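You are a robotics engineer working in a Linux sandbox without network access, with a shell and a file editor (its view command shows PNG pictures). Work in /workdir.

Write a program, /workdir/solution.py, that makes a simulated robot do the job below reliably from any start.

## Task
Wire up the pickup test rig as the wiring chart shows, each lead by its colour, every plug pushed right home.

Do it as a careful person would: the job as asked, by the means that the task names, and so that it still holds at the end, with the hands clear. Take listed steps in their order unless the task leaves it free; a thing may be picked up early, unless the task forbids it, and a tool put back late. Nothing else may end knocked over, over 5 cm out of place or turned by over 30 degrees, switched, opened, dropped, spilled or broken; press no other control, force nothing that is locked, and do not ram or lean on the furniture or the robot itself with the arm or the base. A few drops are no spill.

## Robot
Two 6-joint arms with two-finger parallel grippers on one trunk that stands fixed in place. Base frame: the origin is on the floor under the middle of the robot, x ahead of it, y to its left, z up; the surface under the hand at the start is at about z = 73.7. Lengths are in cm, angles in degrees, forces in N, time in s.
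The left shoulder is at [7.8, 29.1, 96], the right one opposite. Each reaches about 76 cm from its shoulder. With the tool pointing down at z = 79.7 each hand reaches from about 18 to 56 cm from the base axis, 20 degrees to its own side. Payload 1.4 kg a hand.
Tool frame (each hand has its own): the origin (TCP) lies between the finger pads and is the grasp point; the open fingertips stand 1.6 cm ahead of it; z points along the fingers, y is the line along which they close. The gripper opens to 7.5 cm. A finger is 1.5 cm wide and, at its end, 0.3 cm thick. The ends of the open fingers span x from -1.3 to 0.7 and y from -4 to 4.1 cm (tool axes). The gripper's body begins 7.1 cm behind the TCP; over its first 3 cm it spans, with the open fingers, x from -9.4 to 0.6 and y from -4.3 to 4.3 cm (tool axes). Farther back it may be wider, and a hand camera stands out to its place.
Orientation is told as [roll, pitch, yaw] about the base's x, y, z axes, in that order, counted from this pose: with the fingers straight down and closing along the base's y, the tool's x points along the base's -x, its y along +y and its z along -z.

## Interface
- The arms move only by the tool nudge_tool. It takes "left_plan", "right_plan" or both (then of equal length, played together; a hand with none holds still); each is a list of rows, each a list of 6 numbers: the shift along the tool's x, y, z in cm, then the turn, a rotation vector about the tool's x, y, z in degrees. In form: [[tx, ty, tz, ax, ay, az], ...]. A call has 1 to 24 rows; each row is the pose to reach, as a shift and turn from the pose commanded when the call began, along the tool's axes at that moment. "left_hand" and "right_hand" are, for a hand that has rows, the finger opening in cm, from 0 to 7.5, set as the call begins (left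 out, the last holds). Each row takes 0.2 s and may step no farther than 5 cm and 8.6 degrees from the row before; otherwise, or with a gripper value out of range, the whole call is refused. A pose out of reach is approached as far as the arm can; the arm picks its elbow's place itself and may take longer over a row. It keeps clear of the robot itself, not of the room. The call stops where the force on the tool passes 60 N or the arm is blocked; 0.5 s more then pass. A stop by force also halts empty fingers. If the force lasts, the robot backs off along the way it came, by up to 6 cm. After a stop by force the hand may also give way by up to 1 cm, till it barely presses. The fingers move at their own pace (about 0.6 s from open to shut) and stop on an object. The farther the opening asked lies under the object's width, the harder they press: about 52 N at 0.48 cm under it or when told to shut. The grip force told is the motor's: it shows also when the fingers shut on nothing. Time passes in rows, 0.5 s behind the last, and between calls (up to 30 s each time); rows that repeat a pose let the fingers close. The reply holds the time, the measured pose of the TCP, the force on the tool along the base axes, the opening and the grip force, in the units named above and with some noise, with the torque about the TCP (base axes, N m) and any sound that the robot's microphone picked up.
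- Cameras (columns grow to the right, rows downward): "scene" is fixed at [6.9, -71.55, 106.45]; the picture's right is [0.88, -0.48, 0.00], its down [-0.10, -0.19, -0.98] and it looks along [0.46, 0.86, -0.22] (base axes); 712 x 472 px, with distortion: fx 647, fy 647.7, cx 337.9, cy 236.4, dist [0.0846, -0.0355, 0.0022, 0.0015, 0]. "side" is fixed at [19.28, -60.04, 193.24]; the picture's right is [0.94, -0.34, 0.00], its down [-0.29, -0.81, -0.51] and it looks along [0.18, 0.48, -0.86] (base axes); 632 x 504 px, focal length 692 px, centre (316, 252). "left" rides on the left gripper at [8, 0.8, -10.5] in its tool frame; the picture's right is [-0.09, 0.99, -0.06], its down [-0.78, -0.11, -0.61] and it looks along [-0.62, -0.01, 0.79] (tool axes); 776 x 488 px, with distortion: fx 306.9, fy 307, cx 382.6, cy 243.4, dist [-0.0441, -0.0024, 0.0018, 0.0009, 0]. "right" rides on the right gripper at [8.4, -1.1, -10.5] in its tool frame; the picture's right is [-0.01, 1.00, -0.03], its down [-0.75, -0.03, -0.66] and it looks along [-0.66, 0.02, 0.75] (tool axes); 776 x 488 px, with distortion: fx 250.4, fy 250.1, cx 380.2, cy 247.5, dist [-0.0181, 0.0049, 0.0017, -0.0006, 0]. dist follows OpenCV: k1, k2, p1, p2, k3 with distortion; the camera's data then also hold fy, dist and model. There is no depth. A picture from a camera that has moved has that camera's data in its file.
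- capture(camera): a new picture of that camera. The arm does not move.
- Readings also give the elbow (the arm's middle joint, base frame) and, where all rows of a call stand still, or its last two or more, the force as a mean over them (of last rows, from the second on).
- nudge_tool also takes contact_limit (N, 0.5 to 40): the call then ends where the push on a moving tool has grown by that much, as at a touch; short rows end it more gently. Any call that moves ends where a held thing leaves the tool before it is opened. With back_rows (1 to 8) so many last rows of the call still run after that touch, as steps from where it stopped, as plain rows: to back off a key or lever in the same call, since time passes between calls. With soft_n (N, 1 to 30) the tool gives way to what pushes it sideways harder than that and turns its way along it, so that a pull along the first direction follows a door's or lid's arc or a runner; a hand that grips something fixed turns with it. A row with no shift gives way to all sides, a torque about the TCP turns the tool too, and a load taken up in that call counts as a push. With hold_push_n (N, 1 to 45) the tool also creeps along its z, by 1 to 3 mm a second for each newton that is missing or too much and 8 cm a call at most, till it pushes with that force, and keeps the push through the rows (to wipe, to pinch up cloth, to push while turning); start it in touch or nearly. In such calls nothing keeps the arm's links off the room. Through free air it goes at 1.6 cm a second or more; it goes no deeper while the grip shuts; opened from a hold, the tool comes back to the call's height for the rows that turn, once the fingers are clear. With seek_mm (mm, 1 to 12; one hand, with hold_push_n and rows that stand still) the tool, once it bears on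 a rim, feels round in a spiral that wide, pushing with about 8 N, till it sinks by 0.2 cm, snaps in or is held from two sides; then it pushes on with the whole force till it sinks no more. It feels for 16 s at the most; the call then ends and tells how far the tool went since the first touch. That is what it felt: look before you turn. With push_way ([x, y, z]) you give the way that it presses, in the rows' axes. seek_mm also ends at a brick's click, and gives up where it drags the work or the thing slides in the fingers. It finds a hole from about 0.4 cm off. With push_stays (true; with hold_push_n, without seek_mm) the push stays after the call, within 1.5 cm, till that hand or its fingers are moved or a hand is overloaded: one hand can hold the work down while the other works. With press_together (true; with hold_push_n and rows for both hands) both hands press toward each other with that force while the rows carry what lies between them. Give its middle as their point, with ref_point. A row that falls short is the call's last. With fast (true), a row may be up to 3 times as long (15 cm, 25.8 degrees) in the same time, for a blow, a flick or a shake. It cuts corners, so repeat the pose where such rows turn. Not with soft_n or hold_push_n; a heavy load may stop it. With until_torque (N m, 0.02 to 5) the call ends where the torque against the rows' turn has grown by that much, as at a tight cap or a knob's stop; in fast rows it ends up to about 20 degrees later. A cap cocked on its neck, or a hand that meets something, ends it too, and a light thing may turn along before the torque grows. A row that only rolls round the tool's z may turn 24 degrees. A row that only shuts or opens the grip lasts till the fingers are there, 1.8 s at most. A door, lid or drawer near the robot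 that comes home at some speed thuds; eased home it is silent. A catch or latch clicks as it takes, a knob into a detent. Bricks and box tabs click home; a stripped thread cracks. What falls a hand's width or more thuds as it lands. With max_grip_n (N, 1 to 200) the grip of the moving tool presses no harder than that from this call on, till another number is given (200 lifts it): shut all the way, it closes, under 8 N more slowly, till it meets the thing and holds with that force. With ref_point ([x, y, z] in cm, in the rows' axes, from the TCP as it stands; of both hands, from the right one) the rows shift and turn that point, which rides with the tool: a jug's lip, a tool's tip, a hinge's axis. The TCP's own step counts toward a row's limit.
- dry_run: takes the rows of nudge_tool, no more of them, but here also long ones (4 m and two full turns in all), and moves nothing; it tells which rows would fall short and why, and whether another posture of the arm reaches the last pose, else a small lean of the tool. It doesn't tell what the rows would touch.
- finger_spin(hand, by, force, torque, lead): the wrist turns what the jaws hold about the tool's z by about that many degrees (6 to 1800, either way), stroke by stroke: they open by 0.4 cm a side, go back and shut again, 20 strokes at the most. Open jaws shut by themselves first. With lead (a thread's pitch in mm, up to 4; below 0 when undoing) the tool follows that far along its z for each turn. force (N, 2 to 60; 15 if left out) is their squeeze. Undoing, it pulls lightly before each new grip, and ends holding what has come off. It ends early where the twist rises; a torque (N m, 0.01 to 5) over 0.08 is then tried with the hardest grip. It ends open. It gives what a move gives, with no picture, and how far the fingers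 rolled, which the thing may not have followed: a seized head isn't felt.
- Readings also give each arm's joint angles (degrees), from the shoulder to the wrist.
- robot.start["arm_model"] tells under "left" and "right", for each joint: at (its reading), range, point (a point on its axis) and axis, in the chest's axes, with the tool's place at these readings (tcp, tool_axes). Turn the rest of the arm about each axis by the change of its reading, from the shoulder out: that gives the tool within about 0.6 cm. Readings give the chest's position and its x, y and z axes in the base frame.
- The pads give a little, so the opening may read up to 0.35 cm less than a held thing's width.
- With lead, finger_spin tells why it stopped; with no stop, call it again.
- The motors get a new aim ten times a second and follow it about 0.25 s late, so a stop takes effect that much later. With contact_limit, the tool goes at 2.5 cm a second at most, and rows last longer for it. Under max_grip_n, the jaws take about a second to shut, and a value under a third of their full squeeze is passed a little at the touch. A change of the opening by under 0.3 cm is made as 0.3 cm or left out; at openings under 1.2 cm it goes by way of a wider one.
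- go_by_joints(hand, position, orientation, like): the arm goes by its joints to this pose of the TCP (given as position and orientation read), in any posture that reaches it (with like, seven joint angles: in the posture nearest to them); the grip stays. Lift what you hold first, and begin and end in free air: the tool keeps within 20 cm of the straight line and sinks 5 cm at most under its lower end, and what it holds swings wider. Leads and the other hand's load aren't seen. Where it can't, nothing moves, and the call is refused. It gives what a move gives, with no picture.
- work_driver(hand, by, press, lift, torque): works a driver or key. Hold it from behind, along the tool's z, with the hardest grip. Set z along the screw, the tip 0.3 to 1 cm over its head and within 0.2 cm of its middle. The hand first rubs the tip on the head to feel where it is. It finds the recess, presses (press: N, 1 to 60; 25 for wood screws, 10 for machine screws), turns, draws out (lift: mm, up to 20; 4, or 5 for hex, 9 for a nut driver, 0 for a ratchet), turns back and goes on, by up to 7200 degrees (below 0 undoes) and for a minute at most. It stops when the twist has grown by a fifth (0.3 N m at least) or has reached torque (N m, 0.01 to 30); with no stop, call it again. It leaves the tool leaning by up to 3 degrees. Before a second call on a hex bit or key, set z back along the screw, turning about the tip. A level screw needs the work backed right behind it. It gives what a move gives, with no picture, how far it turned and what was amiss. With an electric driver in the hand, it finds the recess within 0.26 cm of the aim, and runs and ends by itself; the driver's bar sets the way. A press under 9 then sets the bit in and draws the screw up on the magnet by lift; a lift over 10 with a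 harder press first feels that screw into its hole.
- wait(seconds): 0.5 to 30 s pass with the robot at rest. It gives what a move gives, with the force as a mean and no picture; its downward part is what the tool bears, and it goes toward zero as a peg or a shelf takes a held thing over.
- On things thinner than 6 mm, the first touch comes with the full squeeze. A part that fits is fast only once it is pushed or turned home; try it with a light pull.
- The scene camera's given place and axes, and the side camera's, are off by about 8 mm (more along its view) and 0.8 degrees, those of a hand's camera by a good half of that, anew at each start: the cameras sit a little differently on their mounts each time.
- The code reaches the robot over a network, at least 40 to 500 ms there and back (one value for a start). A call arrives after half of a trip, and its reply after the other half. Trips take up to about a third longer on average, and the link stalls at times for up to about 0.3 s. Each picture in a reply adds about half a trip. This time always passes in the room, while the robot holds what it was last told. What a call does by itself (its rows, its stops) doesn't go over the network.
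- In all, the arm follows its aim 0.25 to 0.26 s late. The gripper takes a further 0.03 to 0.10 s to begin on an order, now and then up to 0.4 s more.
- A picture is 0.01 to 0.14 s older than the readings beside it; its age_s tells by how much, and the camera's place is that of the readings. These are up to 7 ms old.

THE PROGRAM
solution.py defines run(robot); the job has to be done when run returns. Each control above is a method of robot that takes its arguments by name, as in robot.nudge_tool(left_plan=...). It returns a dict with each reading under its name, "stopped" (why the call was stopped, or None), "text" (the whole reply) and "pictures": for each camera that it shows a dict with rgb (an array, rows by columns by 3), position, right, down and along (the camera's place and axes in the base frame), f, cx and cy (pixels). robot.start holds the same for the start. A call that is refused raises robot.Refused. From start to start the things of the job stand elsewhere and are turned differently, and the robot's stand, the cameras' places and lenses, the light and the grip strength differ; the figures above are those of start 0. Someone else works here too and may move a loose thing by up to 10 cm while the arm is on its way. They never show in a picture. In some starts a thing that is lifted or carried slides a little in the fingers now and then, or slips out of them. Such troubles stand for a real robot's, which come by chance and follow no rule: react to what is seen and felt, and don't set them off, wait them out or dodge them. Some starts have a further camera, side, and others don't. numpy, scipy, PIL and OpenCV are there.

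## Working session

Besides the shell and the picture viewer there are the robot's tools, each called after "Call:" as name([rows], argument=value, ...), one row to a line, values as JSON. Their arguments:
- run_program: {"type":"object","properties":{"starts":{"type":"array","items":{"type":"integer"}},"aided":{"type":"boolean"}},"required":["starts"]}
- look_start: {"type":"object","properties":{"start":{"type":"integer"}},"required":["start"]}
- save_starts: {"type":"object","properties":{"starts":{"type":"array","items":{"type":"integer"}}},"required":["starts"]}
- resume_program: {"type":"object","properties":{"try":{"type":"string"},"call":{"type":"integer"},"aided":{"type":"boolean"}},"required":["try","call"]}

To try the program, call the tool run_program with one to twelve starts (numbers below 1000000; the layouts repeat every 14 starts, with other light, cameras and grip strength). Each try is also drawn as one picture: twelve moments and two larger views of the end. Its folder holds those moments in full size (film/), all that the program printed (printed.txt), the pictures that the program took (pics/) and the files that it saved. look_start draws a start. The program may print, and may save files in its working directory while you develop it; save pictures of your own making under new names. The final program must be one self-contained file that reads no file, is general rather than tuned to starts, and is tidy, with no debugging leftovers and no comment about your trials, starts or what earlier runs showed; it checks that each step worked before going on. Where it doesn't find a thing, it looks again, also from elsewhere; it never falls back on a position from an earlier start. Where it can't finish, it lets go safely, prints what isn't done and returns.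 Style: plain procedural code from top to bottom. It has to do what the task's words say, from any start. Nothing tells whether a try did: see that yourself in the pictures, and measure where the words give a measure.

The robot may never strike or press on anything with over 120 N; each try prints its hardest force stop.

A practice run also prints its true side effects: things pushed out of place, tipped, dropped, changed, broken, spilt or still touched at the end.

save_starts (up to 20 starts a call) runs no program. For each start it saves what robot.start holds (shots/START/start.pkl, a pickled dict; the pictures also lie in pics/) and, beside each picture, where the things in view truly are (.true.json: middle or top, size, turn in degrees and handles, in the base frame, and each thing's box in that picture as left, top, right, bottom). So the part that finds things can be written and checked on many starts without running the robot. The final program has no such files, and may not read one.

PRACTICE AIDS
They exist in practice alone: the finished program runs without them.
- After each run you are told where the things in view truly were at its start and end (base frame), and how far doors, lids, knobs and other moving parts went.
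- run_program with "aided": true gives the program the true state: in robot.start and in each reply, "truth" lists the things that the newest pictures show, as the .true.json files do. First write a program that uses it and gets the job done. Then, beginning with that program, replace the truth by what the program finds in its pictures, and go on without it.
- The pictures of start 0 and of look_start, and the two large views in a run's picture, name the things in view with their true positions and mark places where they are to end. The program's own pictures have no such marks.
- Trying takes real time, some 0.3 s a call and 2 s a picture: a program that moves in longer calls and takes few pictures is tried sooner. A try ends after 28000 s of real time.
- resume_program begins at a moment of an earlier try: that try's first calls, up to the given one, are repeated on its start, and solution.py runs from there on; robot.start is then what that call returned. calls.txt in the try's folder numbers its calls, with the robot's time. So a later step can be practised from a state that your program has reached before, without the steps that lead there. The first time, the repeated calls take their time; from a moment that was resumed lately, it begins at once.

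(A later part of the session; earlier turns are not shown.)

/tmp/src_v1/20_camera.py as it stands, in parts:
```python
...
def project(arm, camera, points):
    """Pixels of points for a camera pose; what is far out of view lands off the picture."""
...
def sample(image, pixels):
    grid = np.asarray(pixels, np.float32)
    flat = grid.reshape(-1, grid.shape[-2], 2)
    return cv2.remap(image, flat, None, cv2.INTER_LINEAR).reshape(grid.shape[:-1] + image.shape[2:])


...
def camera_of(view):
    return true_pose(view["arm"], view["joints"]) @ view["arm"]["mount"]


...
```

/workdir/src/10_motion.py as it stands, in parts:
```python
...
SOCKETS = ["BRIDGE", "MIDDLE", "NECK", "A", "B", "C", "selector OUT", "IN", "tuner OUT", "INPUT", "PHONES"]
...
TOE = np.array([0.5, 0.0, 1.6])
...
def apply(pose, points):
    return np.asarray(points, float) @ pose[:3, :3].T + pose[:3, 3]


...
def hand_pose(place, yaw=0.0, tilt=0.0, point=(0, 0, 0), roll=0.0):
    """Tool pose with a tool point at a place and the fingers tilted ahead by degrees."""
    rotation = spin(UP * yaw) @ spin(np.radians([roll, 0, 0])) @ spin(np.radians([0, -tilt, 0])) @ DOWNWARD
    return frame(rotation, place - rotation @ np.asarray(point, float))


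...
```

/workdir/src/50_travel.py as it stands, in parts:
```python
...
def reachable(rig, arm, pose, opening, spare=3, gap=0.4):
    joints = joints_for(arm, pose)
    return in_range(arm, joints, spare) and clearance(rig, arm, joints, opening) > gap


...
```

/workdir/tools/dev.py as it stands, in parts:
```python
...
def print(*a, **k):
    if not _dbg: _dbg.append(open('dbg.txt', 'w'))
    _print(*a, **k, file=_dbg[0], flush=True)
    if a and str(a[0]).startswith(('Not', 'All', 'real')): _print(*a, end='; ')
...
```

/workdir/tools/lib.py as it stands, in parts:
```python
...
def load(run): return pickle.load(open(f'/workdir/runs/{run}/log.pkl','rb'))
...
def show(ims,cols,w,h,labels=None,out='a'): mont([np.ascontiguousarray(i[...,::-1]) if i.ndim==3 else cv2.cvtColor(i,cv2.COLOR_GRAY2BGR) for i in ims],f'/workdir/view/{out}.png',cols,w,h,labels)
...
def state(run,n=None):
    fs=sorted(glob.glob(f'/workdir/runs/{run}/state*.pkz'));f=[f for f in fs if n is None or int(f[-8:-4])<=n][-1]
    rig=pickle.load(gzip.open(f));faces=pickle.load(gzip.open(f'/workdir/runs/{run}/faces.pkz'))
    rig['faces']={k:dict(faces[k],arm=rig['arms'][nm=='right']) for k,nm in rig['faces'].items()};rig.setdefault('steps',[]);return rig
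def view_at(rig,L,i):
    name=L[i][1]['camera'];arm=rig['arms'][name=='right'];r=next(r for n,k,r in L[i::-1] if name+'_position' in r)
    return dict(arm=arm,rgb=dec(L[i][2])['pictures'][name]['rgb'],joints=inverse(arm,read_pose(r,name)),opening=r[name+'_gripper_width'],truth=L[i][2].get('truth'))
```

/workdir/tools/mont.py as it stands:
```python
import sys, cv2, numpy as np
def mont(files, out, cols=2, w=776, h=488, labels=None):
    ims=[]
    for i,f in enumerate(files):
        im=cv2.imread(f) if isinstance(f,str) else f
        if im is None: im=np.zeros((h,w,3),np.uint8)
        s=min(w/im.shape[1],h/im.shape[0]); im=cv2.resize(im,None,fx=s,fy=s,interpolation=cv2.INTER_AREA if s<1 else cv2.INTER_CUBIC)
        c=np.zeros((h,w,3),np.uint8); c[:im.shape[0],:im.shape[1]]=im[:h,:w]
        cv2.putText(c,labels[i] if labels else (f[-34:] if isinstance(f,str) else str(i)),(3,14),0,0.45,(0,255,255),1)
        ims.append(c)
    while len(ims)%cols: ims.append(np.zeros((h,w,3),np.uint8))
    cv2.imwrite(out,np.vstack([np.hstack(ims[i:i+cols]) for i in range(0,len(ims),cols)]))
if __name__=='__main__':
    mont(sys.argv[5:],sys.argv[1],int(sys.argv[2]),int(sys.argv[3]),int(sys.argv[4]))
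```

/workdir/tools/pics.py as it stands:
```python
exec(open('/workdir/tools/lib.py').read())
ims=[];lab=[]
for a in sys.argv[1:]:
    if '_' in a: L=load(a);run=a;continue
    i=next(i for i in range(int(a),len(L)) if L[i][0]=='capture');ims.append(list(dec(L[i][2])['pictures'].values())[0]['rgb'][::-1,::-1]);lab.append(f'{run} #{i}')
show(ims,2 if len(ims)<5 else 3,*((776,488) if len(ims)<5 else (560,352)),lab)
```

Call:
run_program(starts=[17,18,20,25,26,27], aided=true)

```text
start 17: the program ran to its end; ended at 1434 s after 1019 calls; force stops 0; side effects: none; picture: runs/025_start17/film.png
truly, at the start (base frame, cm): red lead middle [34.1, 52.1, 74.2]; red jack plug middle [36.8, 42.9, 73.8], turned 170.0 degrees; red jack plug middle [27.1, 43.0, 73.8], turned 137.0 degrees; yellow lead middle [25.8, -12.0, 73.7]; yellow jack plug middle [28.4, 2.6, 73.9], turned 72.0 degrees; yellow jack plug middle [21.4, -4.3, 73.9], turned -31.0 degrees; green lead middle [32.3, -26.7, 73.6]; green jack plug middle [34.1, -6.7, 73.8], turned -31.0 degrees; green jack plug middle [40.9, -14.0, 73.8], turned -35.0 degrees; blue lead middle [32.6, 30.3, 74.4]; blue jack plug middle [19.6, 28.9, 74.0], turned 112.0 degrees; blue jack plug middle [26.0, 34.8, 74.0], turned 87.0 degrees; white lead middle [35.4, 16.2, 74.0]; white jack plug middle [20.6, 13.1, 74.0], turned 102.0 degrees; white jack plug middle [29.9, 19.6, 74.0], turned 93.0 degrees; cream pickup box middle [28.3, 59.9, 75.0], turned -87.0 degrees
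truly, at the end (base frame, cm): red lead middle [40.5, 18.7, 75.3]; red jack plug middle [47.8, 25.4, 77.5], turned -87.0 degrees; red jack plug middle [48.3, 13.5, 77.5], turned -86.0 degrees; yellow lead middle [36.2, 18.2, 74.6]; yellow jack plug middle [47.5, 31.4, 77.5], turned 90.0 degrees; yellow jack plug middle [48.5, 8.8, 77.5], turned 87.0 degrees; green lead middle [38.1, 13.8, 75.0]; green jack plug middle [48.7, 4.1, 77.5], turned -87.0 degrees; green jack plug middle [47.2, 37.4, 77.5], turned -85.0 degrees; blue lead middle [41.8, -4.4, 78.0]; blue jack plug middle [49.4, -1.8, 77.5], turned -87.0 degrees; blue jack plug middle [49.8, -11.8, 77.5], turned 89.0 degrees; white lead middle [46.5, -22.5, 76.2]; white jack plug middle [50.6, -27.5, 77.5], turned 93.0 degrees; white jack plug middle [50.1, -17.2, 77.5], turned 66.0 degrees; cream pickup box middle [28.3, 59.9, 75.0], turned -87.0 degrees
All ten plugs are home.; real 1534 s, cpu 68 s, calls 1020;

start 18: the program ran to its end; ended at 1819 s after 1338 calls; force stops 0; side effects: none; picture: runs/025_start18/film.png
truly, at the start (base frame, cm): red lead middle [35.8, 37.8, 74.8]; red jack plug middle [26.1, 37.3, 74.5], turned 72.0 degrees; red jack plug middle [26.3, 40.4, 74.5], turned 108.0 degrees; yellow lead middle [28.6, -29.6, 74.3]; yellow jack plug middle [22.2, -19.6, 74.5], turned -93.0 degrees; yellow jack plug middle [27.7, -15.4, 74.5], turned 23.0 degrees; green lead middle [28.9, -17.6, 74.3]; green jack plug middle [23.2, -2.5, 74.5], turned 18.0 degrees; green jack plug middle [29.4, 2.6, 74.5], turned 19.0 degrees; blue lead middle [34.7, 28.3, 74.4]; blue jack plug middle [24.7, 29.1, 74.6], turned 37.0 degrees; blue jack plug middle [24.0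, 34.7, 74.6], turned 82.0 degrees; white lead middle [36.3, 23.9, 74.5]; white jack plug middle [27.5, 16.3, 74.6], turned 123.0 degrees; white jack plug middle [25.3, 19.6, 74.6], turned 123.0 degrees; cream pickup box middle [30.6, 55.6, 75.7], turned -112.0 degrees
truly, at the end (base frame, cm): red lead middle [39.1, 15.1, 75.5]; red jack plug middle [45.1, 7.6, 78.1], turned -95.0 degrees; red jack plug middle [46.3, 19.5, 78.1], turned -94.0 degrees; yellow lead middle [37.8, 20.8, 75.9]; yellow jack plug middle [44.7, 2.9, 78.1], turned 84.0 degrees; yellow jack plug middle [46.8, 25.5, 78.1], turned -95.0 degrees; green lead middle [39.0, 18.7, 76.6]; green jack plug middle [47.5, 31.5, 78.1], turned -95.0 degrees; green jack plug middle [44.2, -1.7, 78.1], turned -95.0 degrees; blue lead middle [37.5, -14.1, 76.4]; blue jack plug middle [43.2, -17.6, 78.1], turned -94.0 degrees; blue jack plug middle [44.2, -7.7, 78.1], turned -95.0 degrees; white lead middle [35.9, -22.6, 75.7]; white jack plug middle [42.7, -23.0, 78.1], turned 79.0 degrees; white jack plug middle [41.7, -33.2, 78.1], turned -95.0 degrees; cream pickup box middle [30.6, 55.6, 75.7], turned -112.0 degrees
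All ten plugs are home.; real 2322 s, cpu 88 s, calls 1339;

start 20: the program ran to its end; ended at 1557 s after 1134 calls; force stops 0; side effects: none; picture: runs/025_start20/film.png
truly, at the start (base frame, cm): red lead middle [26.4, 44.9, 75.4]; red jack plug middle [15.7, 46.6, 75.6], turned 74.0 degrees; red jack plug middle [18.6, 48.9, 75.5], turned 85.0 degrees; yellow lead middle [31.3, -15.3, 75.4]; yellow jack plug middle [33.1, -0.8, 75.5], turned -12.0 degrees; yellow jack plug middle [34.0, -2.7, 75.5], turned -2.0 degrees; green lead middle [24.3, -7.6, 75.2]; green jack plug middle [16.5, 6.1, 75.5], turned 2.0 degrees; green jack plug middle [20.4, 11.9, 75.5], turned 44.0 degrees; blue lead middle [32.7, 35.0, 75.8]; blue jack plug middle [18.5, 35.9, 75.7], turned 83.0 degrees; blue jack plug middle [25.8, 38.9, 75.7], turned 68.0 degrees; white lead middle [33.2, 26.0, 75.8]; white jack plug middle [23.1, 23.2, 75.7], turned 60.0 degrees; white jack plug middle [21.4, 32.5, 75.7], turned 75.0 degrees
truly, at the end (base frame, cm): red lead middle [40.9, 19.1, 77.9]; red jack plug middle [44.2, 16.9, 79.2], turned 95.0 degrees; red jack plug middle [44.4, 28.9, 79.2], turned -91.0 degrees; yellow lead middle [40.7, 17.0, 76.7]; yellow jack plug middle [44.5, 34.9, 79.2], turned -91.0 degrees; yellow jack plug middle [44.1, 12.2, 79.2], turned 89.0 degrees; green lead middle [33.9, 18.1, 76.3]; green jack plug middle [44.6, 40.9, 79.2], turned 89.0 degrees; green jack plug middle [44.0, 7.5, 79.2], turned 89.0 degrees; blue lead middle [38.9, 0.7, 77.5]; blue jack plug middle [44.4, 1.6, 79.2], turned -90.0 degrees; blue jack plug middle [44.3, -8.4, 79.2], turned -91.0 degrees; white lead middle [38.1, -16.3, 76.9]; white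 jack plug middle [44.0, -24.1, 79.2], turned -93.0 degrees; white jack plug middle [44.1, -13.8, 79.2], turned -91.0 degrees; cream pickup box middle [26.9, 63.7, 76.7], turned -97.0 degrees
All ten plugs are home.; real 1861 s, cpu 76 s, calls 1135;

start 25: the program ran to its end; ended at 1560 s after 1046 calls; force stops 0; side effects: none; picture: runs/025_start25/film.png
truly, at the start (base frame, cm): red lead middle [39.6, 52.7, 75.7]; red jack plug middle [33.7, 44.3, 75.6], turned 133.0 degrees; red jack plug middle [31.4, 47.8, 75.5], turned 123.0 degrees; yellow lead middle [29.5, -14.3, 75.5]; yellow jack plug middle [32.1, -2.0, 75.5], turned -10.0 degrees; yellow jack plug middle [34.2, -0.3, 75.5], turned -18.0 degrees; green lead middle [28.0, -23.5, 75.2]; green jack plug middle [22.0, -6.0, 75.5], turned 32.0 degrees; green jack plug middle [28.4, -6.4, 75.5], turned -3.0 degrees; blue lead middle [33.6, 39.3, 75.5]; blue jack plug middle [25.2, 34.7, 75.7], turned 102.0 degrees; blue jack plug middle [20.7, 36.6, 75.7], turned 109.0 degrees; white lead middle [39.1, 23.6, 75.7]; white jack plug middle [28.7, 17.1, 75.7], turned 87.0 degrees; white jack plug middle [28.2, 22.8, 75.7], turned 113.0 degrees; cream pickup box middle [28.3, 64.5, 76.7], turned -49.0 degrees
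truly, at the end (base frame, cm): red lead middle [40.6, 22.3, 77.0]; red jack plug middle [48.0, 28.6, 79.2], turned -87.0 degrees; red jack plug middle [48.3, 16.6, 79.2], turned -88.0 degrees; yellow lead middle [36.2, 21.8, 76.3]; yellow jack plug middle [47.8, 34.6, 79.2], turned -88.0 degrees; yellow jack plug middle [48.4, 12.0, 79.2], turned -88.0 degrees; green lead middle [43.5, 12.9, 78.9]; green jack plug middle [47.7, 40.6, 79.2], turned 92.0 degrees; blue lead middle [40.8, -1.1, 77.2]; blue jack plug middle [49.3, -8.6, 79.2], turned 91.0 degrees; blue jack plug middle [49.2, 1.4, 79.2], turned -133.0 degrees; white lead middle [42.8, -17.4, 77.2]; white jack plug middle [49.6, -14.0, 79.2], turned -87.0 degrees; white jack plug middle [49.7, -24.3, 79.2], turned -84.0 degrees; cream pickup box middle [28.3, 64.5, 76.7], turned -49.0 degrees; teal pickup box middle [40.8, 64.1, 76.7], turned -89.0 degrees
All ten plugs are home.; real 2190 s, cpu 72 s, calls 1047;

start 26: the program ran to its end; ended at 1583 s after 939 calls; force stops 0; side effects: none; picture: runs/025_start26/film.png
truly, at the start (base frame, cm): red lead middle [34.0, 45.1, 75.3]; red jack plug middle [24.6, 43.9, 75.2], turned 81.0 degrees; red jack plug middle [23.7, 46.1, 75.2], turned 94.0 degrees; yellow lead middle [38.6, -16.0, 75.1]; yellow jack plug middle [36.6, -6.8, 75.2], turned 1.0 degrees; yellow jack plug middle [35.4, 0.0, 75.2], turned -18.0 degrees; green lead middle [29.1, -13.8, 75.1]; green jack plug middle [24.9, -3.0, 75.2], turned 71.0 degrees; green jack plug middle [27.9, 4.5, 75.2], turned -25.0 degrees; blue lead middle [31.7, 37.3, 75.5]; blue jack plug middle [19.3, 34.2, 75.3], turned 125.0 degrees; blue jack plug middle [25.7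, 38.2, 75.3], turned 165.0 degrees; white lead middle [36.1, 24.1, 75.1]; white jack plug middle [24.6, 24.9, 75.3], turned 83.0 degrees; white jack plug middle [25.8, 30.4, 75.3], turned 59.0 degrees; cream pickup box middle [26.4, 61.3, 76.3], turned -78.0 degrees
truly, at the end (base frame, cm): red lead middle [41.5, 21.5, 76.8]; red jack plug middle [48.4, 29.0, 78.8], turned -84.0 degrees; red jack plug middle [49.6, 17.1, 78.8], turned -82.0 degrees; yellow lead middle [38.9, 21.2, 76.2]; yellow jack plug middle [50.1, 12.4, 78.8], turned -84.0 degrees; yellow jack plug middle [47.7, 35.0, 78.8], turned -81.0 degrees; green lead middle [34.0, 20.2, 75.8]; green jack plug middle [47.0, 40.9, 78.8], turned -74.0 degrees; green jack plug middle [50.6, 7.7, 78.8], turned -82.0 degrees; blue lead middle [42.1, -1.2, 77.2]; blue jack plug middle [51.7, 1.9, 78.8], turned -84.0 degrees; blue jack plug middle [52.8, -8.0, 78.8], turned 94.0 degrees; white lead middle [46.6, -16.0, 76.5]; white jack plug middle [54.4, -23.6, 78.8], turned 96.0 degrees; white jack plug middle [53.4, -13.4, 78.8], turned -83.0 degrees; cream pickup box middle [26.4, 61.3, 76.3], turned -78.0 degrees
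All ten plugs are home.; real 1589 s, cpu 68 s, calls 940;

start 27: the program ran to its end; ended at 1716 s after 1101 calls; force stops 0; side effects: none; picture: runs/025_start27/film.png
truly, at the start (base frame, cm): red lead middle [40.4, 52.7, 74.0]; red jack plug middle [34.6, 51.3, 73.8], turned 134.0 degrees; red jack plug middle [29.4, 51.0, 73.8], turned 74.0 degrees; yellow lead middle [25.1, -18.7, 73.6]; yellow jack plug middle [20.4, -8.2, 73.8], turned 16.0 degrees; yellow jack plug middle [34.3, -4.1, 73.8], turned -36.0 degrees; green lead middle [28.5, -16.0, 73.6]; green jack plug middle [23.0, 1.4, 73.8], turned 13.0 degrees; green jack plug middle [26.9, 2.2, 73.8], turned 13.0 degrees; blue lead middle [32.5, 44.0, 73.7]; blue jack plug middle [21.1, 42.0, 74.0], turned 94.0 degrees; blue jack plug middle [20.8, 46.0, 74.0], turned 93.0 degrees; white lead middle [39.4, 35.8, 74.0]; white jack plug middle [27.8, 29.6, 74.0], turned 105.0 degrees; white jack plug middle [28.6, 38.2, 74.0], turned 100.0 degrees
truly, at the end (base frame, cm): red lead middle [41.2, 29.6, 76.1]; red jack plug middle [45.1, 35.1, 77.5], turned -87.0 degrees; red jack plug middle [45.8, 23.1, 77.5], turned 93.0 degrees; yellow lead middle [36.6, 26.5, 74.8]; yellow jack plug middle [46.0, 18.5, 77.5], turned -85.0 degrees; yellow jack plug middle [44.8, 41.1, 77.5], turned -86.0 degrees; green lead middle [37.3, 26.7, 75.5]; green jack plug middle [44.4, 47.1, 77.5], turned -86.0 degrees; green jack plug middle [46.3, 13.8, 77.5], turned -86.0 degrees; blue lead middle [38.2, 2.6, 75.3]; blue jack plug middle [47.7, -2.1, 77.5], turned 93.0 degrees; blue jack plug middle [47.1, 7.9, 77.5], turned -87.0 degrees; white lead middle [45.4, -15.7, 75.5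]; white jack plug middle [48.6, -17.8, 77.4], turned -86.0 degrees; white jack plug middle [48.0, -7.5, 77.5], turned -86.0 degrees; cream pickup box middle [23.2, 70.3, 75.1], turned -33.0 degrees
All ten plugs are home.; real 1927 s, cpu 71 s, calls 1102;
```

```bash
cd /workdir && python3 tools/steps.py -o 025 | cut -c1-190
```

```text
025_start17 22 steps SURVEY:
  w 2 #203 r(38,-12)t0r0>33,-27,-60 w1.39
  g 2 #891 l(41,-14)t0r1>roll20,32,36,75 w0.97 NOTE held back [-12.7  -4.3  28.7] [ 0.0
  g 3 #920 settle l(32,36)t35r0>BRIDGE w1.01 p-1/-1 g0.42(1.5) h57,-55,44 snap24 g-0.1(1.5)
025_start18 32 steps SURVEY:
  w 4 #247 r(30,-31)t35r0>INPUT w1.28 p3/2 g1.54(1.3) h45,55,35 g0.98(1.2) h52,-55,35 snap27 g-0.22(1.2)
  g 0 #888 r(31,19)t35r0>C w0.96 p1/2 gNone(0.1) gNone(0.0) gNone(0.2)
  g 1 #948 r(41,-2)t35r0>C LOST
  g 2 #965 l(41,-2)t35r0>BRIDGE LOST
  g 5 #1081 l(31,6)t0r1>35,33,90 w1.0 NOTE held back [  4.9 -29.1  -8.6] [ -7. NOTE held back [  1.5 -11.7   4.1] [-2.7
  g 6 #1121 settle l(40,21)t0r0>29,33,90 w0.96 NOTE held back [10.7 -4.7 -9.2] [-1.44  
  g 7 #1145 settle l(40,23)t15r1>23,33,90 w0.96 NOTE held back [ 9.9 -6.2 -6.2] [ -2.23 
  g 8 #1175 settle l(32,29)t0r1>23,21,-105 w0.96
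  g 9 #1199 l(24,21)t25r0>35,34,0 SHORT
  g 10 #1209 settle l(24,21)t-15r1>29,33,75 w0.96 NOTE held back [-5.1 -6.8 20.6] [-0.66 -
  g 11 #1236 settle l(29,32)t35r0>BRIDGE w1.0 p0/0 g0.42(1.4) h57,-55,42 snap30 g-0.1(1.4)
025_start20 31 steps SURVEY:
  b 2 #311 r(25,30)t35r0>IN LOST
  r 2 #477 l(31,28)t0r0>35,16,-30 w1.06
  r 4 #521 l(37,13)t0r0>35,25,45 w0.91 LEFT
  r 5 #543 settle l(35,24)t35r0>A w0.96 p-2/0 snap16 g0.34(0.7) h61,45,44 gNone(0.6) g-0.26(1.2)
  y 1 #632 l(33,-0)t0r0>32,18,45 LOST
  y 2 #646 l(33,-1)t0r1>36,21,60 w0.96 NOTE held back [  0.6 -15.6  -7.4] [ -3.
  y 3 #676 settle l(39,10)t0r1>32,24,60 w0.95
  y 6 #781 l(31,25)t0r0>32,9,-45 w0.98
  y 7 #824 l(32,10)t0r0>33,18,45 w0.98
  y 8 #849 l(33,17)t0r0>35,31,30 w0.95
  y 9 #872 l(35,29)t35r0>B w0.97 p-1/-1 snap16 g-0.1(1.5)
  g 0 #918 r(16,6)t-28r1>DRAG20,33,-23,120 w0.21 NOTE held back [-5.2  1.6  3.2] [-0.14 -
  g 1 #940 settle l(22,12)t-15r1>32,13,45 w0.96
  g 2 #967 l(32,13)t35r0>C w0.98 p-1/0 NOMATCH g0.22(1.2) h61,35,44 snap18 g-0.14(1.1)
025_start25 25 steps SURVEY:
  y 0 #501 l(31,-2)t0r1>36,12,45 w0.0
  g 2 #727 l(31,-5)t0r1>38,40,105 w1.01 NOTE held back [ 0.7 -6.   0. ] [-1.19  
  g 3 #753 settle l(39,37)t0r0>32,40,105 w0.98
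  g 4 #773 l(33,37)t35r0>BRIDGE w0.98 p-2/-2 NOTE held back [-0.7 -8.6 -0.2] [-2.15 - settle p-2/-2 NOTE held back [ -0.3 -12.2   0.4] [-2.8 settle p-2/-1 NOTE held back [  0.1 -10.4   0.3] 
  g 6 #933 l(27,36)t35r0>BRIDGE w0.98 p-2/-3 BACK p-2/-3 snap10 g-0.14(1.4)
025_start26 23 steps SURVEY:
  b 0 #257 l(20,35)t0r1>DRAG13,29,10,105 w0.24
  r 3 #511 l(36,17)t35r0>A LOST
025_start27 23 steps SURVEY:
  w 1 #125 r(39,10)t35r0>tuner,OUT w1.3 p8/1 BACK p8/2 BACK p2/1 BACK p2/2 g0.22(1.3) h61,-45,44 snap18 g-0.14(1.3)
  g 6 #1007 l(36,43)t35r0>BRIDGE w0.97 p-1/-1 g0.38(1.5) h61,-45,44 snap24 g-0.1(1.5)
```

View /workdir/runs/025_start25/film.png

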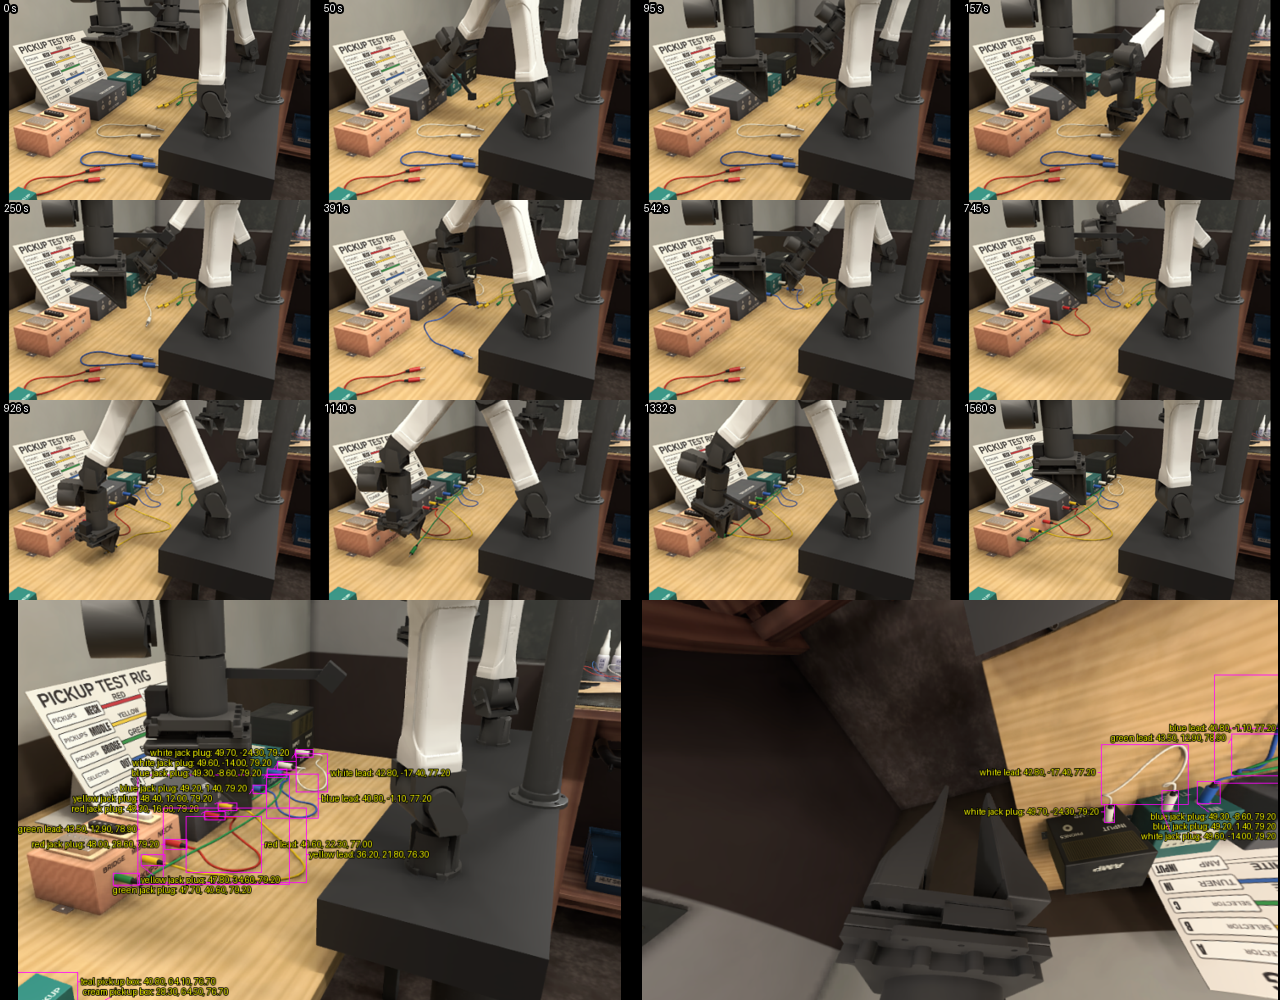

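```bash
cd /workdir && python3 tools/steps.py 025_start25 | cut -c1-110 | tail -22;  python3 tools/pics.py 025_start25 655 728 754 1015
```

```text
  b 0 #253 l(22,37)t-15r1>29,3,-135 w1.27
  b 1 #277 l(30,3)t35r0>selector,OUT w1.3 p2/0 snap13 g-0.1(1.6)
  b 2 #327 l(27,28)t0r0>38,-7,0 w1.3
  b 3 #349 r(38,-7)t35r0>IN w1.27 p-3/-2 snap17 g0.06(1.4)
  r 0 #392 l(34,44)t0r1>35,28,-75 w0.98
  r 1 #415 l(35,29)t35r0>NECK w0.98 p-0/0 snap10 g-0.1(1.6)
  r 2 #458 l(26,46)t35r0>A w1.01 p1/0 snap10 g-0.18(1.5)
  y 0 #501 l(31,-2)t0r1>36,12,45 w0.0
  y 1 #518 l(33,-3)t0r1>33,7,45 w0.98
  y 2 #541 l(34,8)t0r0>32,18,60 w0.98
  y 3 #560 l(32,18)t35r0>B w1.01 p-2/-2 snap6 g-0.18(1.6)
  y 4 #601 l(31,15)t0r0>35,34,75 w0.98
  y 5 #621 l(35,34)t35r0>MIDDLE w0.98 p-1/0 snap6 g-0.1(1.5)
  g 0 #662 l(22,-6)t-15r1>35,6,30 w0.98
  g 1 #687 l(35,6)t35r0>C w0.98 p-1/-1 snap6 g-0.14(1.5)
  g 2 #727 l(31,-5)t0r1>38,40,105 w1.01 NOTE held back [ 0.7 -6.   0. ] [-1.19  
  g 3 #753 settle l(39,37)t0r0>32,40,105 w0.98
  g 4 #773 l(33,37)t35r0>BRIDGE w0.98 p-2/-2 NOTE held back [-0.7 -8.6 -0.2] [-2.15 - settle p-2/-2 NOTE held 
  g 5 #914 l(33,37)t0r0>26,40,105 w0.98
  g 6 #933 l(27,36)t35r0>BRIDGE w0.98 p-2/-3 BACK p-2/-3 snap10 g-0.14(1.4)
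  c 0 #1009 g-0.14(1.1) g-0.14(1.2) g-0.02(1.2) g-0.06(1.6) g-0.18(1.2) g-0.14(1.6) g-0.14(1.5) g-0.1(1.6) g-0
    #1046 
```

View /workdir/view/a.png

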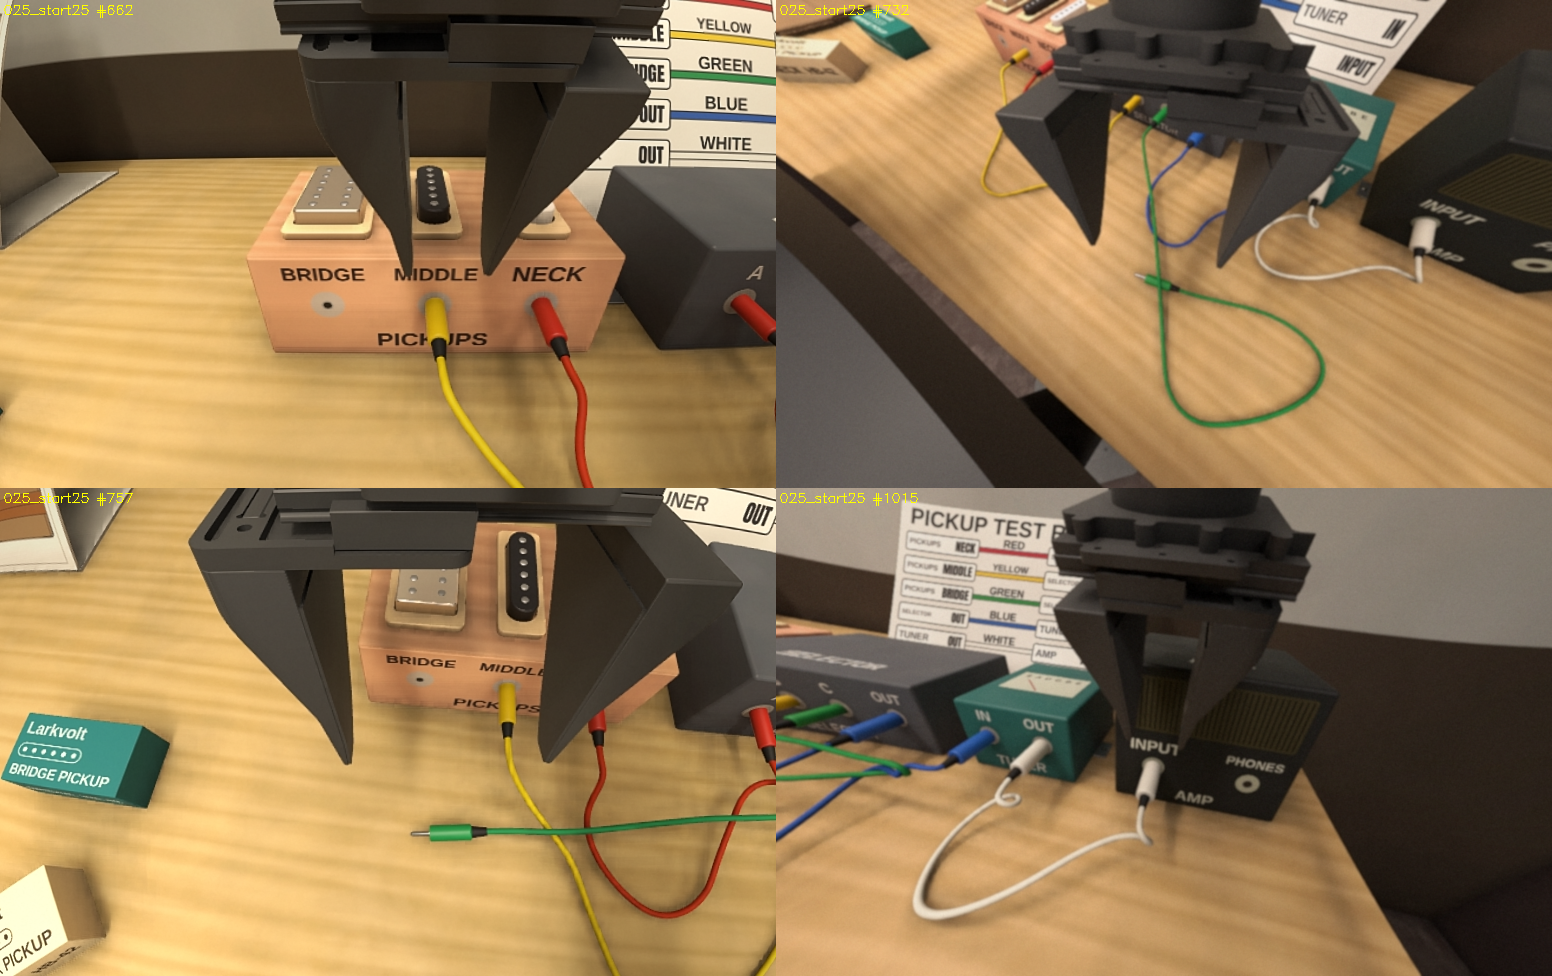

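```bash
cd /workdir && python3 tools/steps.py 025_start18 | cut -c1-130 | tail -18 | head -12; python3 tools/pics.py 025_start18 889 949 1082 1122 1146 1176 025_start20 647 677 782
```

```text
  y 1 #717 l(37,4)t35r0>B w0.96 p-4/-3 g0.42(1.5) h57,45,44 snap27 g-0.06(1.5)
  y 2 #785 r(28,-15)t0r0>32,7,45 w0.96
  y 3 #809 l(32,7)t0r0>33,27,30 w0.96
  y 4 #831 l(33,27)t35r0>MIDDLE w0.92 p-1/0 g0.42(1.4) h52,55,38 snap27 g-0.02(1.5)
  g 0 #888 r(31,19)t35r0>C w0.96 p1/2 gNone(0.1) gNone(0.0) gNone(0.2)
  g 1 #948 r(41,-2)t35r0>C LOST
  g 2 #965 l(41,-2)t35r0>BRIDGE LOST
  g 3 #977 r(41,-2)t25r0>27,3,105 w0.92
  g 4 #1009 r(28,2)t35r0>C w1.0 p-12/-11 g0.42(1.4) h61,-20,44 snap33 g-0.14(1.4)
  g 5 #1081 l(31,6)t0r1>35,33,90 w1.0 NOTE held back [  4.9 -29.1  -8.6] [ -7. NOTE held back [  1.5 -11.7   4.1] [-2.7
  g 6 #1121 settle l(40,21)t0r0>29,33,90 w0.96 NOTE held back [10.7 -4.7 -9.2] [-1.44  
  g 7 #1145 settle l(40,23)t15r1>23,33,90 w0.96 NOTE held back [ 9.9 -6.2 -6.2] [ -2.23 
```

View /workdir/view/a.png

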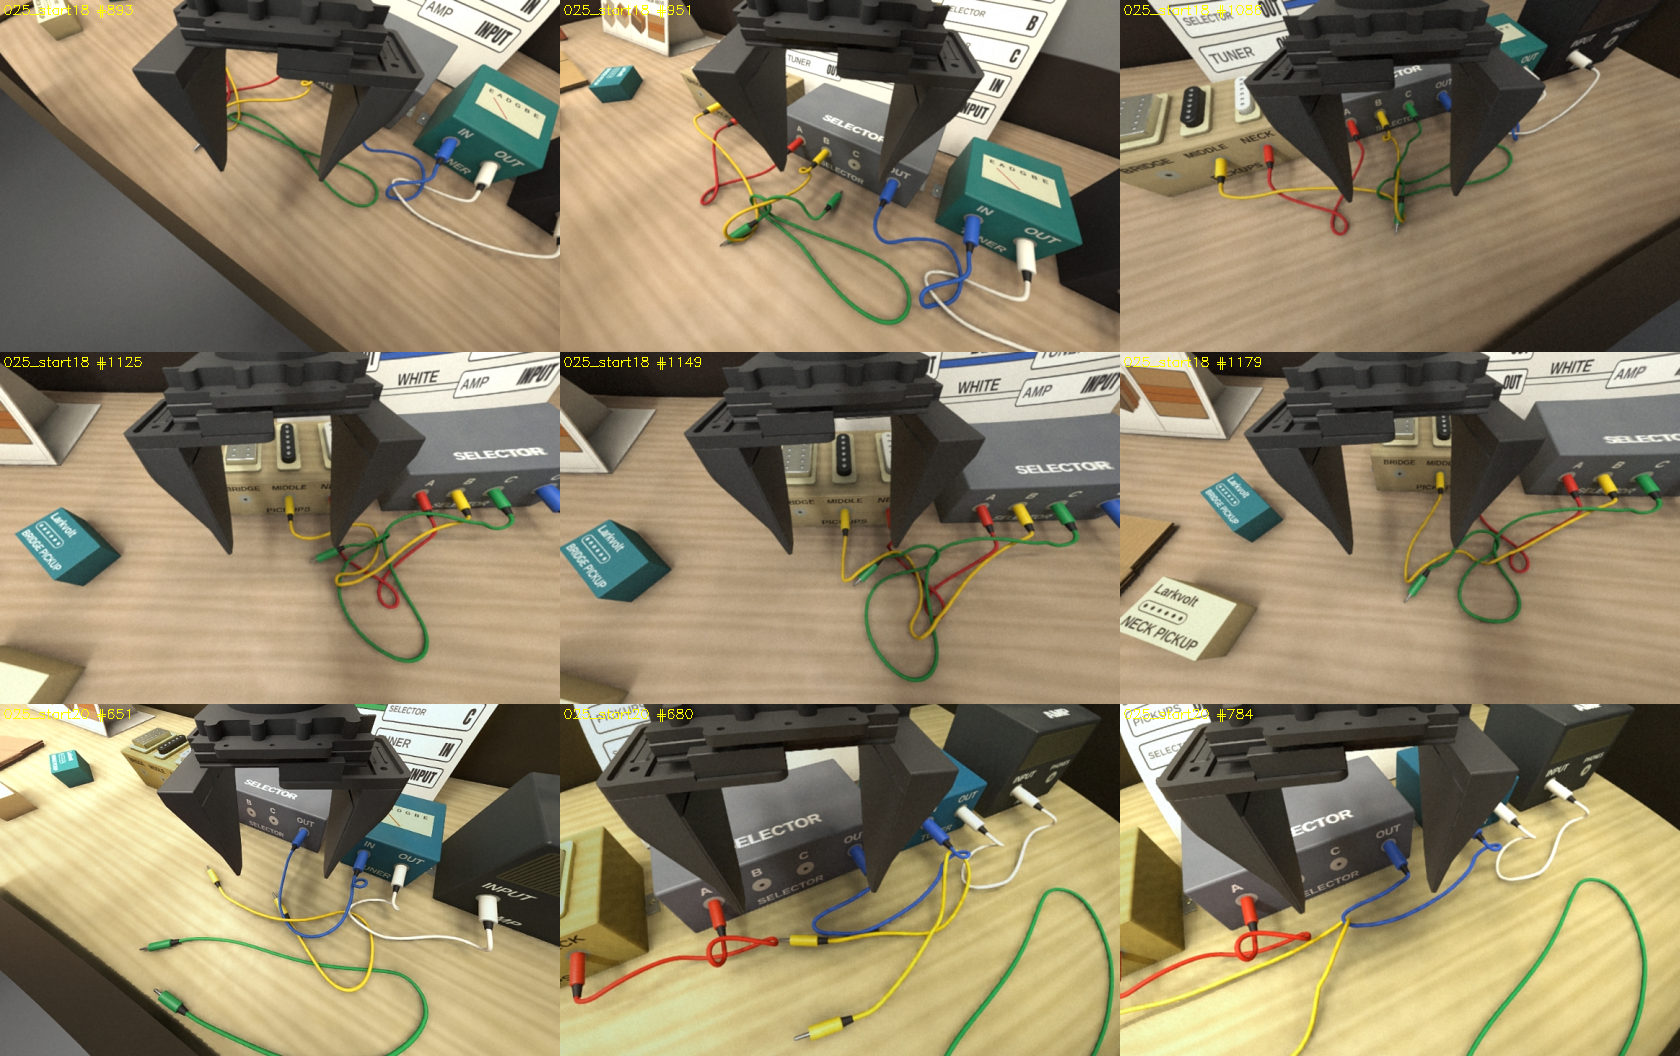

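```bash
cd /workdir; python3 tools/steps.py -o 022 023 | grep -E "steps|held" | cut -c1-120; cat > /tmp/t.py <<'E'
exec(open('/workdir/tools/lib.py').read())
seen=set()
for d in sorted(glob.glob('runs/02[235]_*')):
    run=d[5:];s=int(run.split('start')[1])%14
    if s in seen: continue
    seen.add(s)
    f=sorted(glob.glob(d+'/state*'))[0];rig=pickle.load(gzip.open(f));y=dict(zip(SOCKETS,rig['sockets'][:,1]))
    o=[]
    for p in sorted(rig['loose'],key=lambda p:p['colour']):
        if p['score']>0.5 and p['colour'] in('yellow','green'):
            l=apply(np.linalg.inv(rig['pose']),p['place']);o.append('%s(%.0f,%.0f)'%(p['colour'][0],l[0],l[1]))
    print(s,rig['pose'][:2,3].round(),' '.join(o))
print({k:round(v) for k,v in y.items()})
rig=state('025_start25');arm=rig['arms'][0]
for yy in (-15,-5,5,15,30):
    print(yy,[max([h for h in range(5,45) if reachable(rig,arm,hand_pose(np.array([x,yy,rig['bench']+h]),0,t,TOE),1)],default=0) for x in (25,29) for t in(-15,0,15)])
E
OMP_NUM_THREADS=1 python3 /tmp/t.py
```

```text
022_start0 31 steps SURVEY:
022_start1 23 steps SURVEY:
022_start10 24 steps SURVEY:
022_start6 36 steps SURVEY:
022_start8 28 steps SURVEY:
023_start0 27 steps SURVEY:
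023_start2 30 steps SURVEY:
023_start3 40 steps SURVEY:
023_start4 48 steps SURVEY:
  g 3 #1341 l(28,9)t0r0>36,31,0 w0.99 NOTE held back [  0.3 -17.3  -5.5] [-4.6
  g 4 #1361 settle l(35,16)t0r0>38,25,60 w0.99 NOTE held back [  0.2 -11.8  -2.6] [-2.8
  g 5 #1382 settle l(37,15)t0r0>DRAG8,27,34,-60 w0.21 NOTE held back [  4.9 -18.7  -2.2] [-3.5 NOTE held back [ 1.9 -8.6
023_start5 20 steps SURVEY:
023_start6 27 steps SURVEY:
023_start7 24 steps SURVEY:
023_start9 21 steps SURVEY:
0 [55.  6.] g(-18,-5) g(-19,-2) y(-23,-16) y(-13,-15)
1 [49.  2.] g(-13,-11) g(-26,-10) y(-22,2) y(-27,-4) y(-22,3) y(-27,-3)
10 [ 54. -10.] g(-21,-23) g(-25,-23) y(-21,-5) y(-17,-6)
6 [45.  8.] g(-29,-2) g(-25,4) y(-11,-10) y(-12,-8)
8 [49. 10.] g(-30,-6) g(-29,-0) y(-19,-5) y(-15,-3)
2 [49. 13.] g(-24,-23) g(-24,-20) g(-24,-22) g(-23,-24) y(-28,-7) y(-25,-5) y(-29,-6) y(-25,-4)
3 [50.  4.] g(-10,-18) g(-17,-10) y(-21,-1) y(-31,-4) y(-32,-3) y(-22,-0)
4 [46. -2.] g(-23,-3) g(-17,3) y(-22,-20) y(-17,-16)
5 [52. -7.] g(-23,2) g(-16,0) g(-23,3) y(-11,-16) y(-7,-18)
7 [49.  1.] g(-24,-8) g(-20,-8) y(-21,0) y(-17,-1)
9 [48.  8.] g(-22,2) g(-24,-3) y(-18,-14) y(-14,-12)
11 [50.  7.] g(-29,-12) g(-23,-13) y(-17,-7) y(-19,-9)
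12 [52.  8.] g(-25,-1) g(-28,-9) y(-17,-6) y(-17,-14)
13 [48. 14.] g(-25,-11) g(-21,-11) g(-26,-11) g(-22,-10) y(-14,-17) y(-28,-21) y(-29,-20)
{'BRIDGE': 33, 'MIDDLE': 27, 'NECK': 21, 'A': 9, 'B': 5, 'C': 0, 'selector OUT': -6, 'IN': -16, 'tuner OUT': -21, 'INPUT': -31, 'PHONES': -39}
-15 [0, 9, 15, 0, 0, 12]
-5 [17, 22, 26, 14, 20, 25]
5 [21, 25, 29, 19, 25, 29]
15 [22, 26, 30, 21, 26, 31]
30 [22, 26, 31, 21, 26, 32]
```

```bash
cd /workdir && cat > /tmp/t.py <<'E'
exec(open('/workdir/tools/lib.py').read())
seen={}
for d in sorted(glob.glob('runs/02[235]_*')): seen[int(d.split('start')[1])%14]=d
ims=[];lab=[]
for s in (0,1,2,4,6,7,8,9,10,11,12,13):
    d=seen[s];run=d[5:];L=load(run);rig=pickle.load(gzip.open(sorted(glob.glob(d+'/state*'))[0]))
    ids=[i for i in range(100) if L[i][0]=='capture' and L[i][1]['camera']=='right'];v=view_at(rig,L,ids[3] if s!=10 else ids[2])
    y,x=np.meshgrid(np.arange(15,-40,-.1)-(12 if s==10 else 0),np.arange(46,14,-.1));g=np.stack([x,y,0*x+rig['bench']+.3],-1)
    ims.append(sample(v['rgb'],project(v['arm'],camera_of(v),g)));lab.append(str(s))
show(ims,3,550,320,lab)
E
OMP_NUM_THREADS=1 python3 /tmp/t.py
```

```text
(no output)
```

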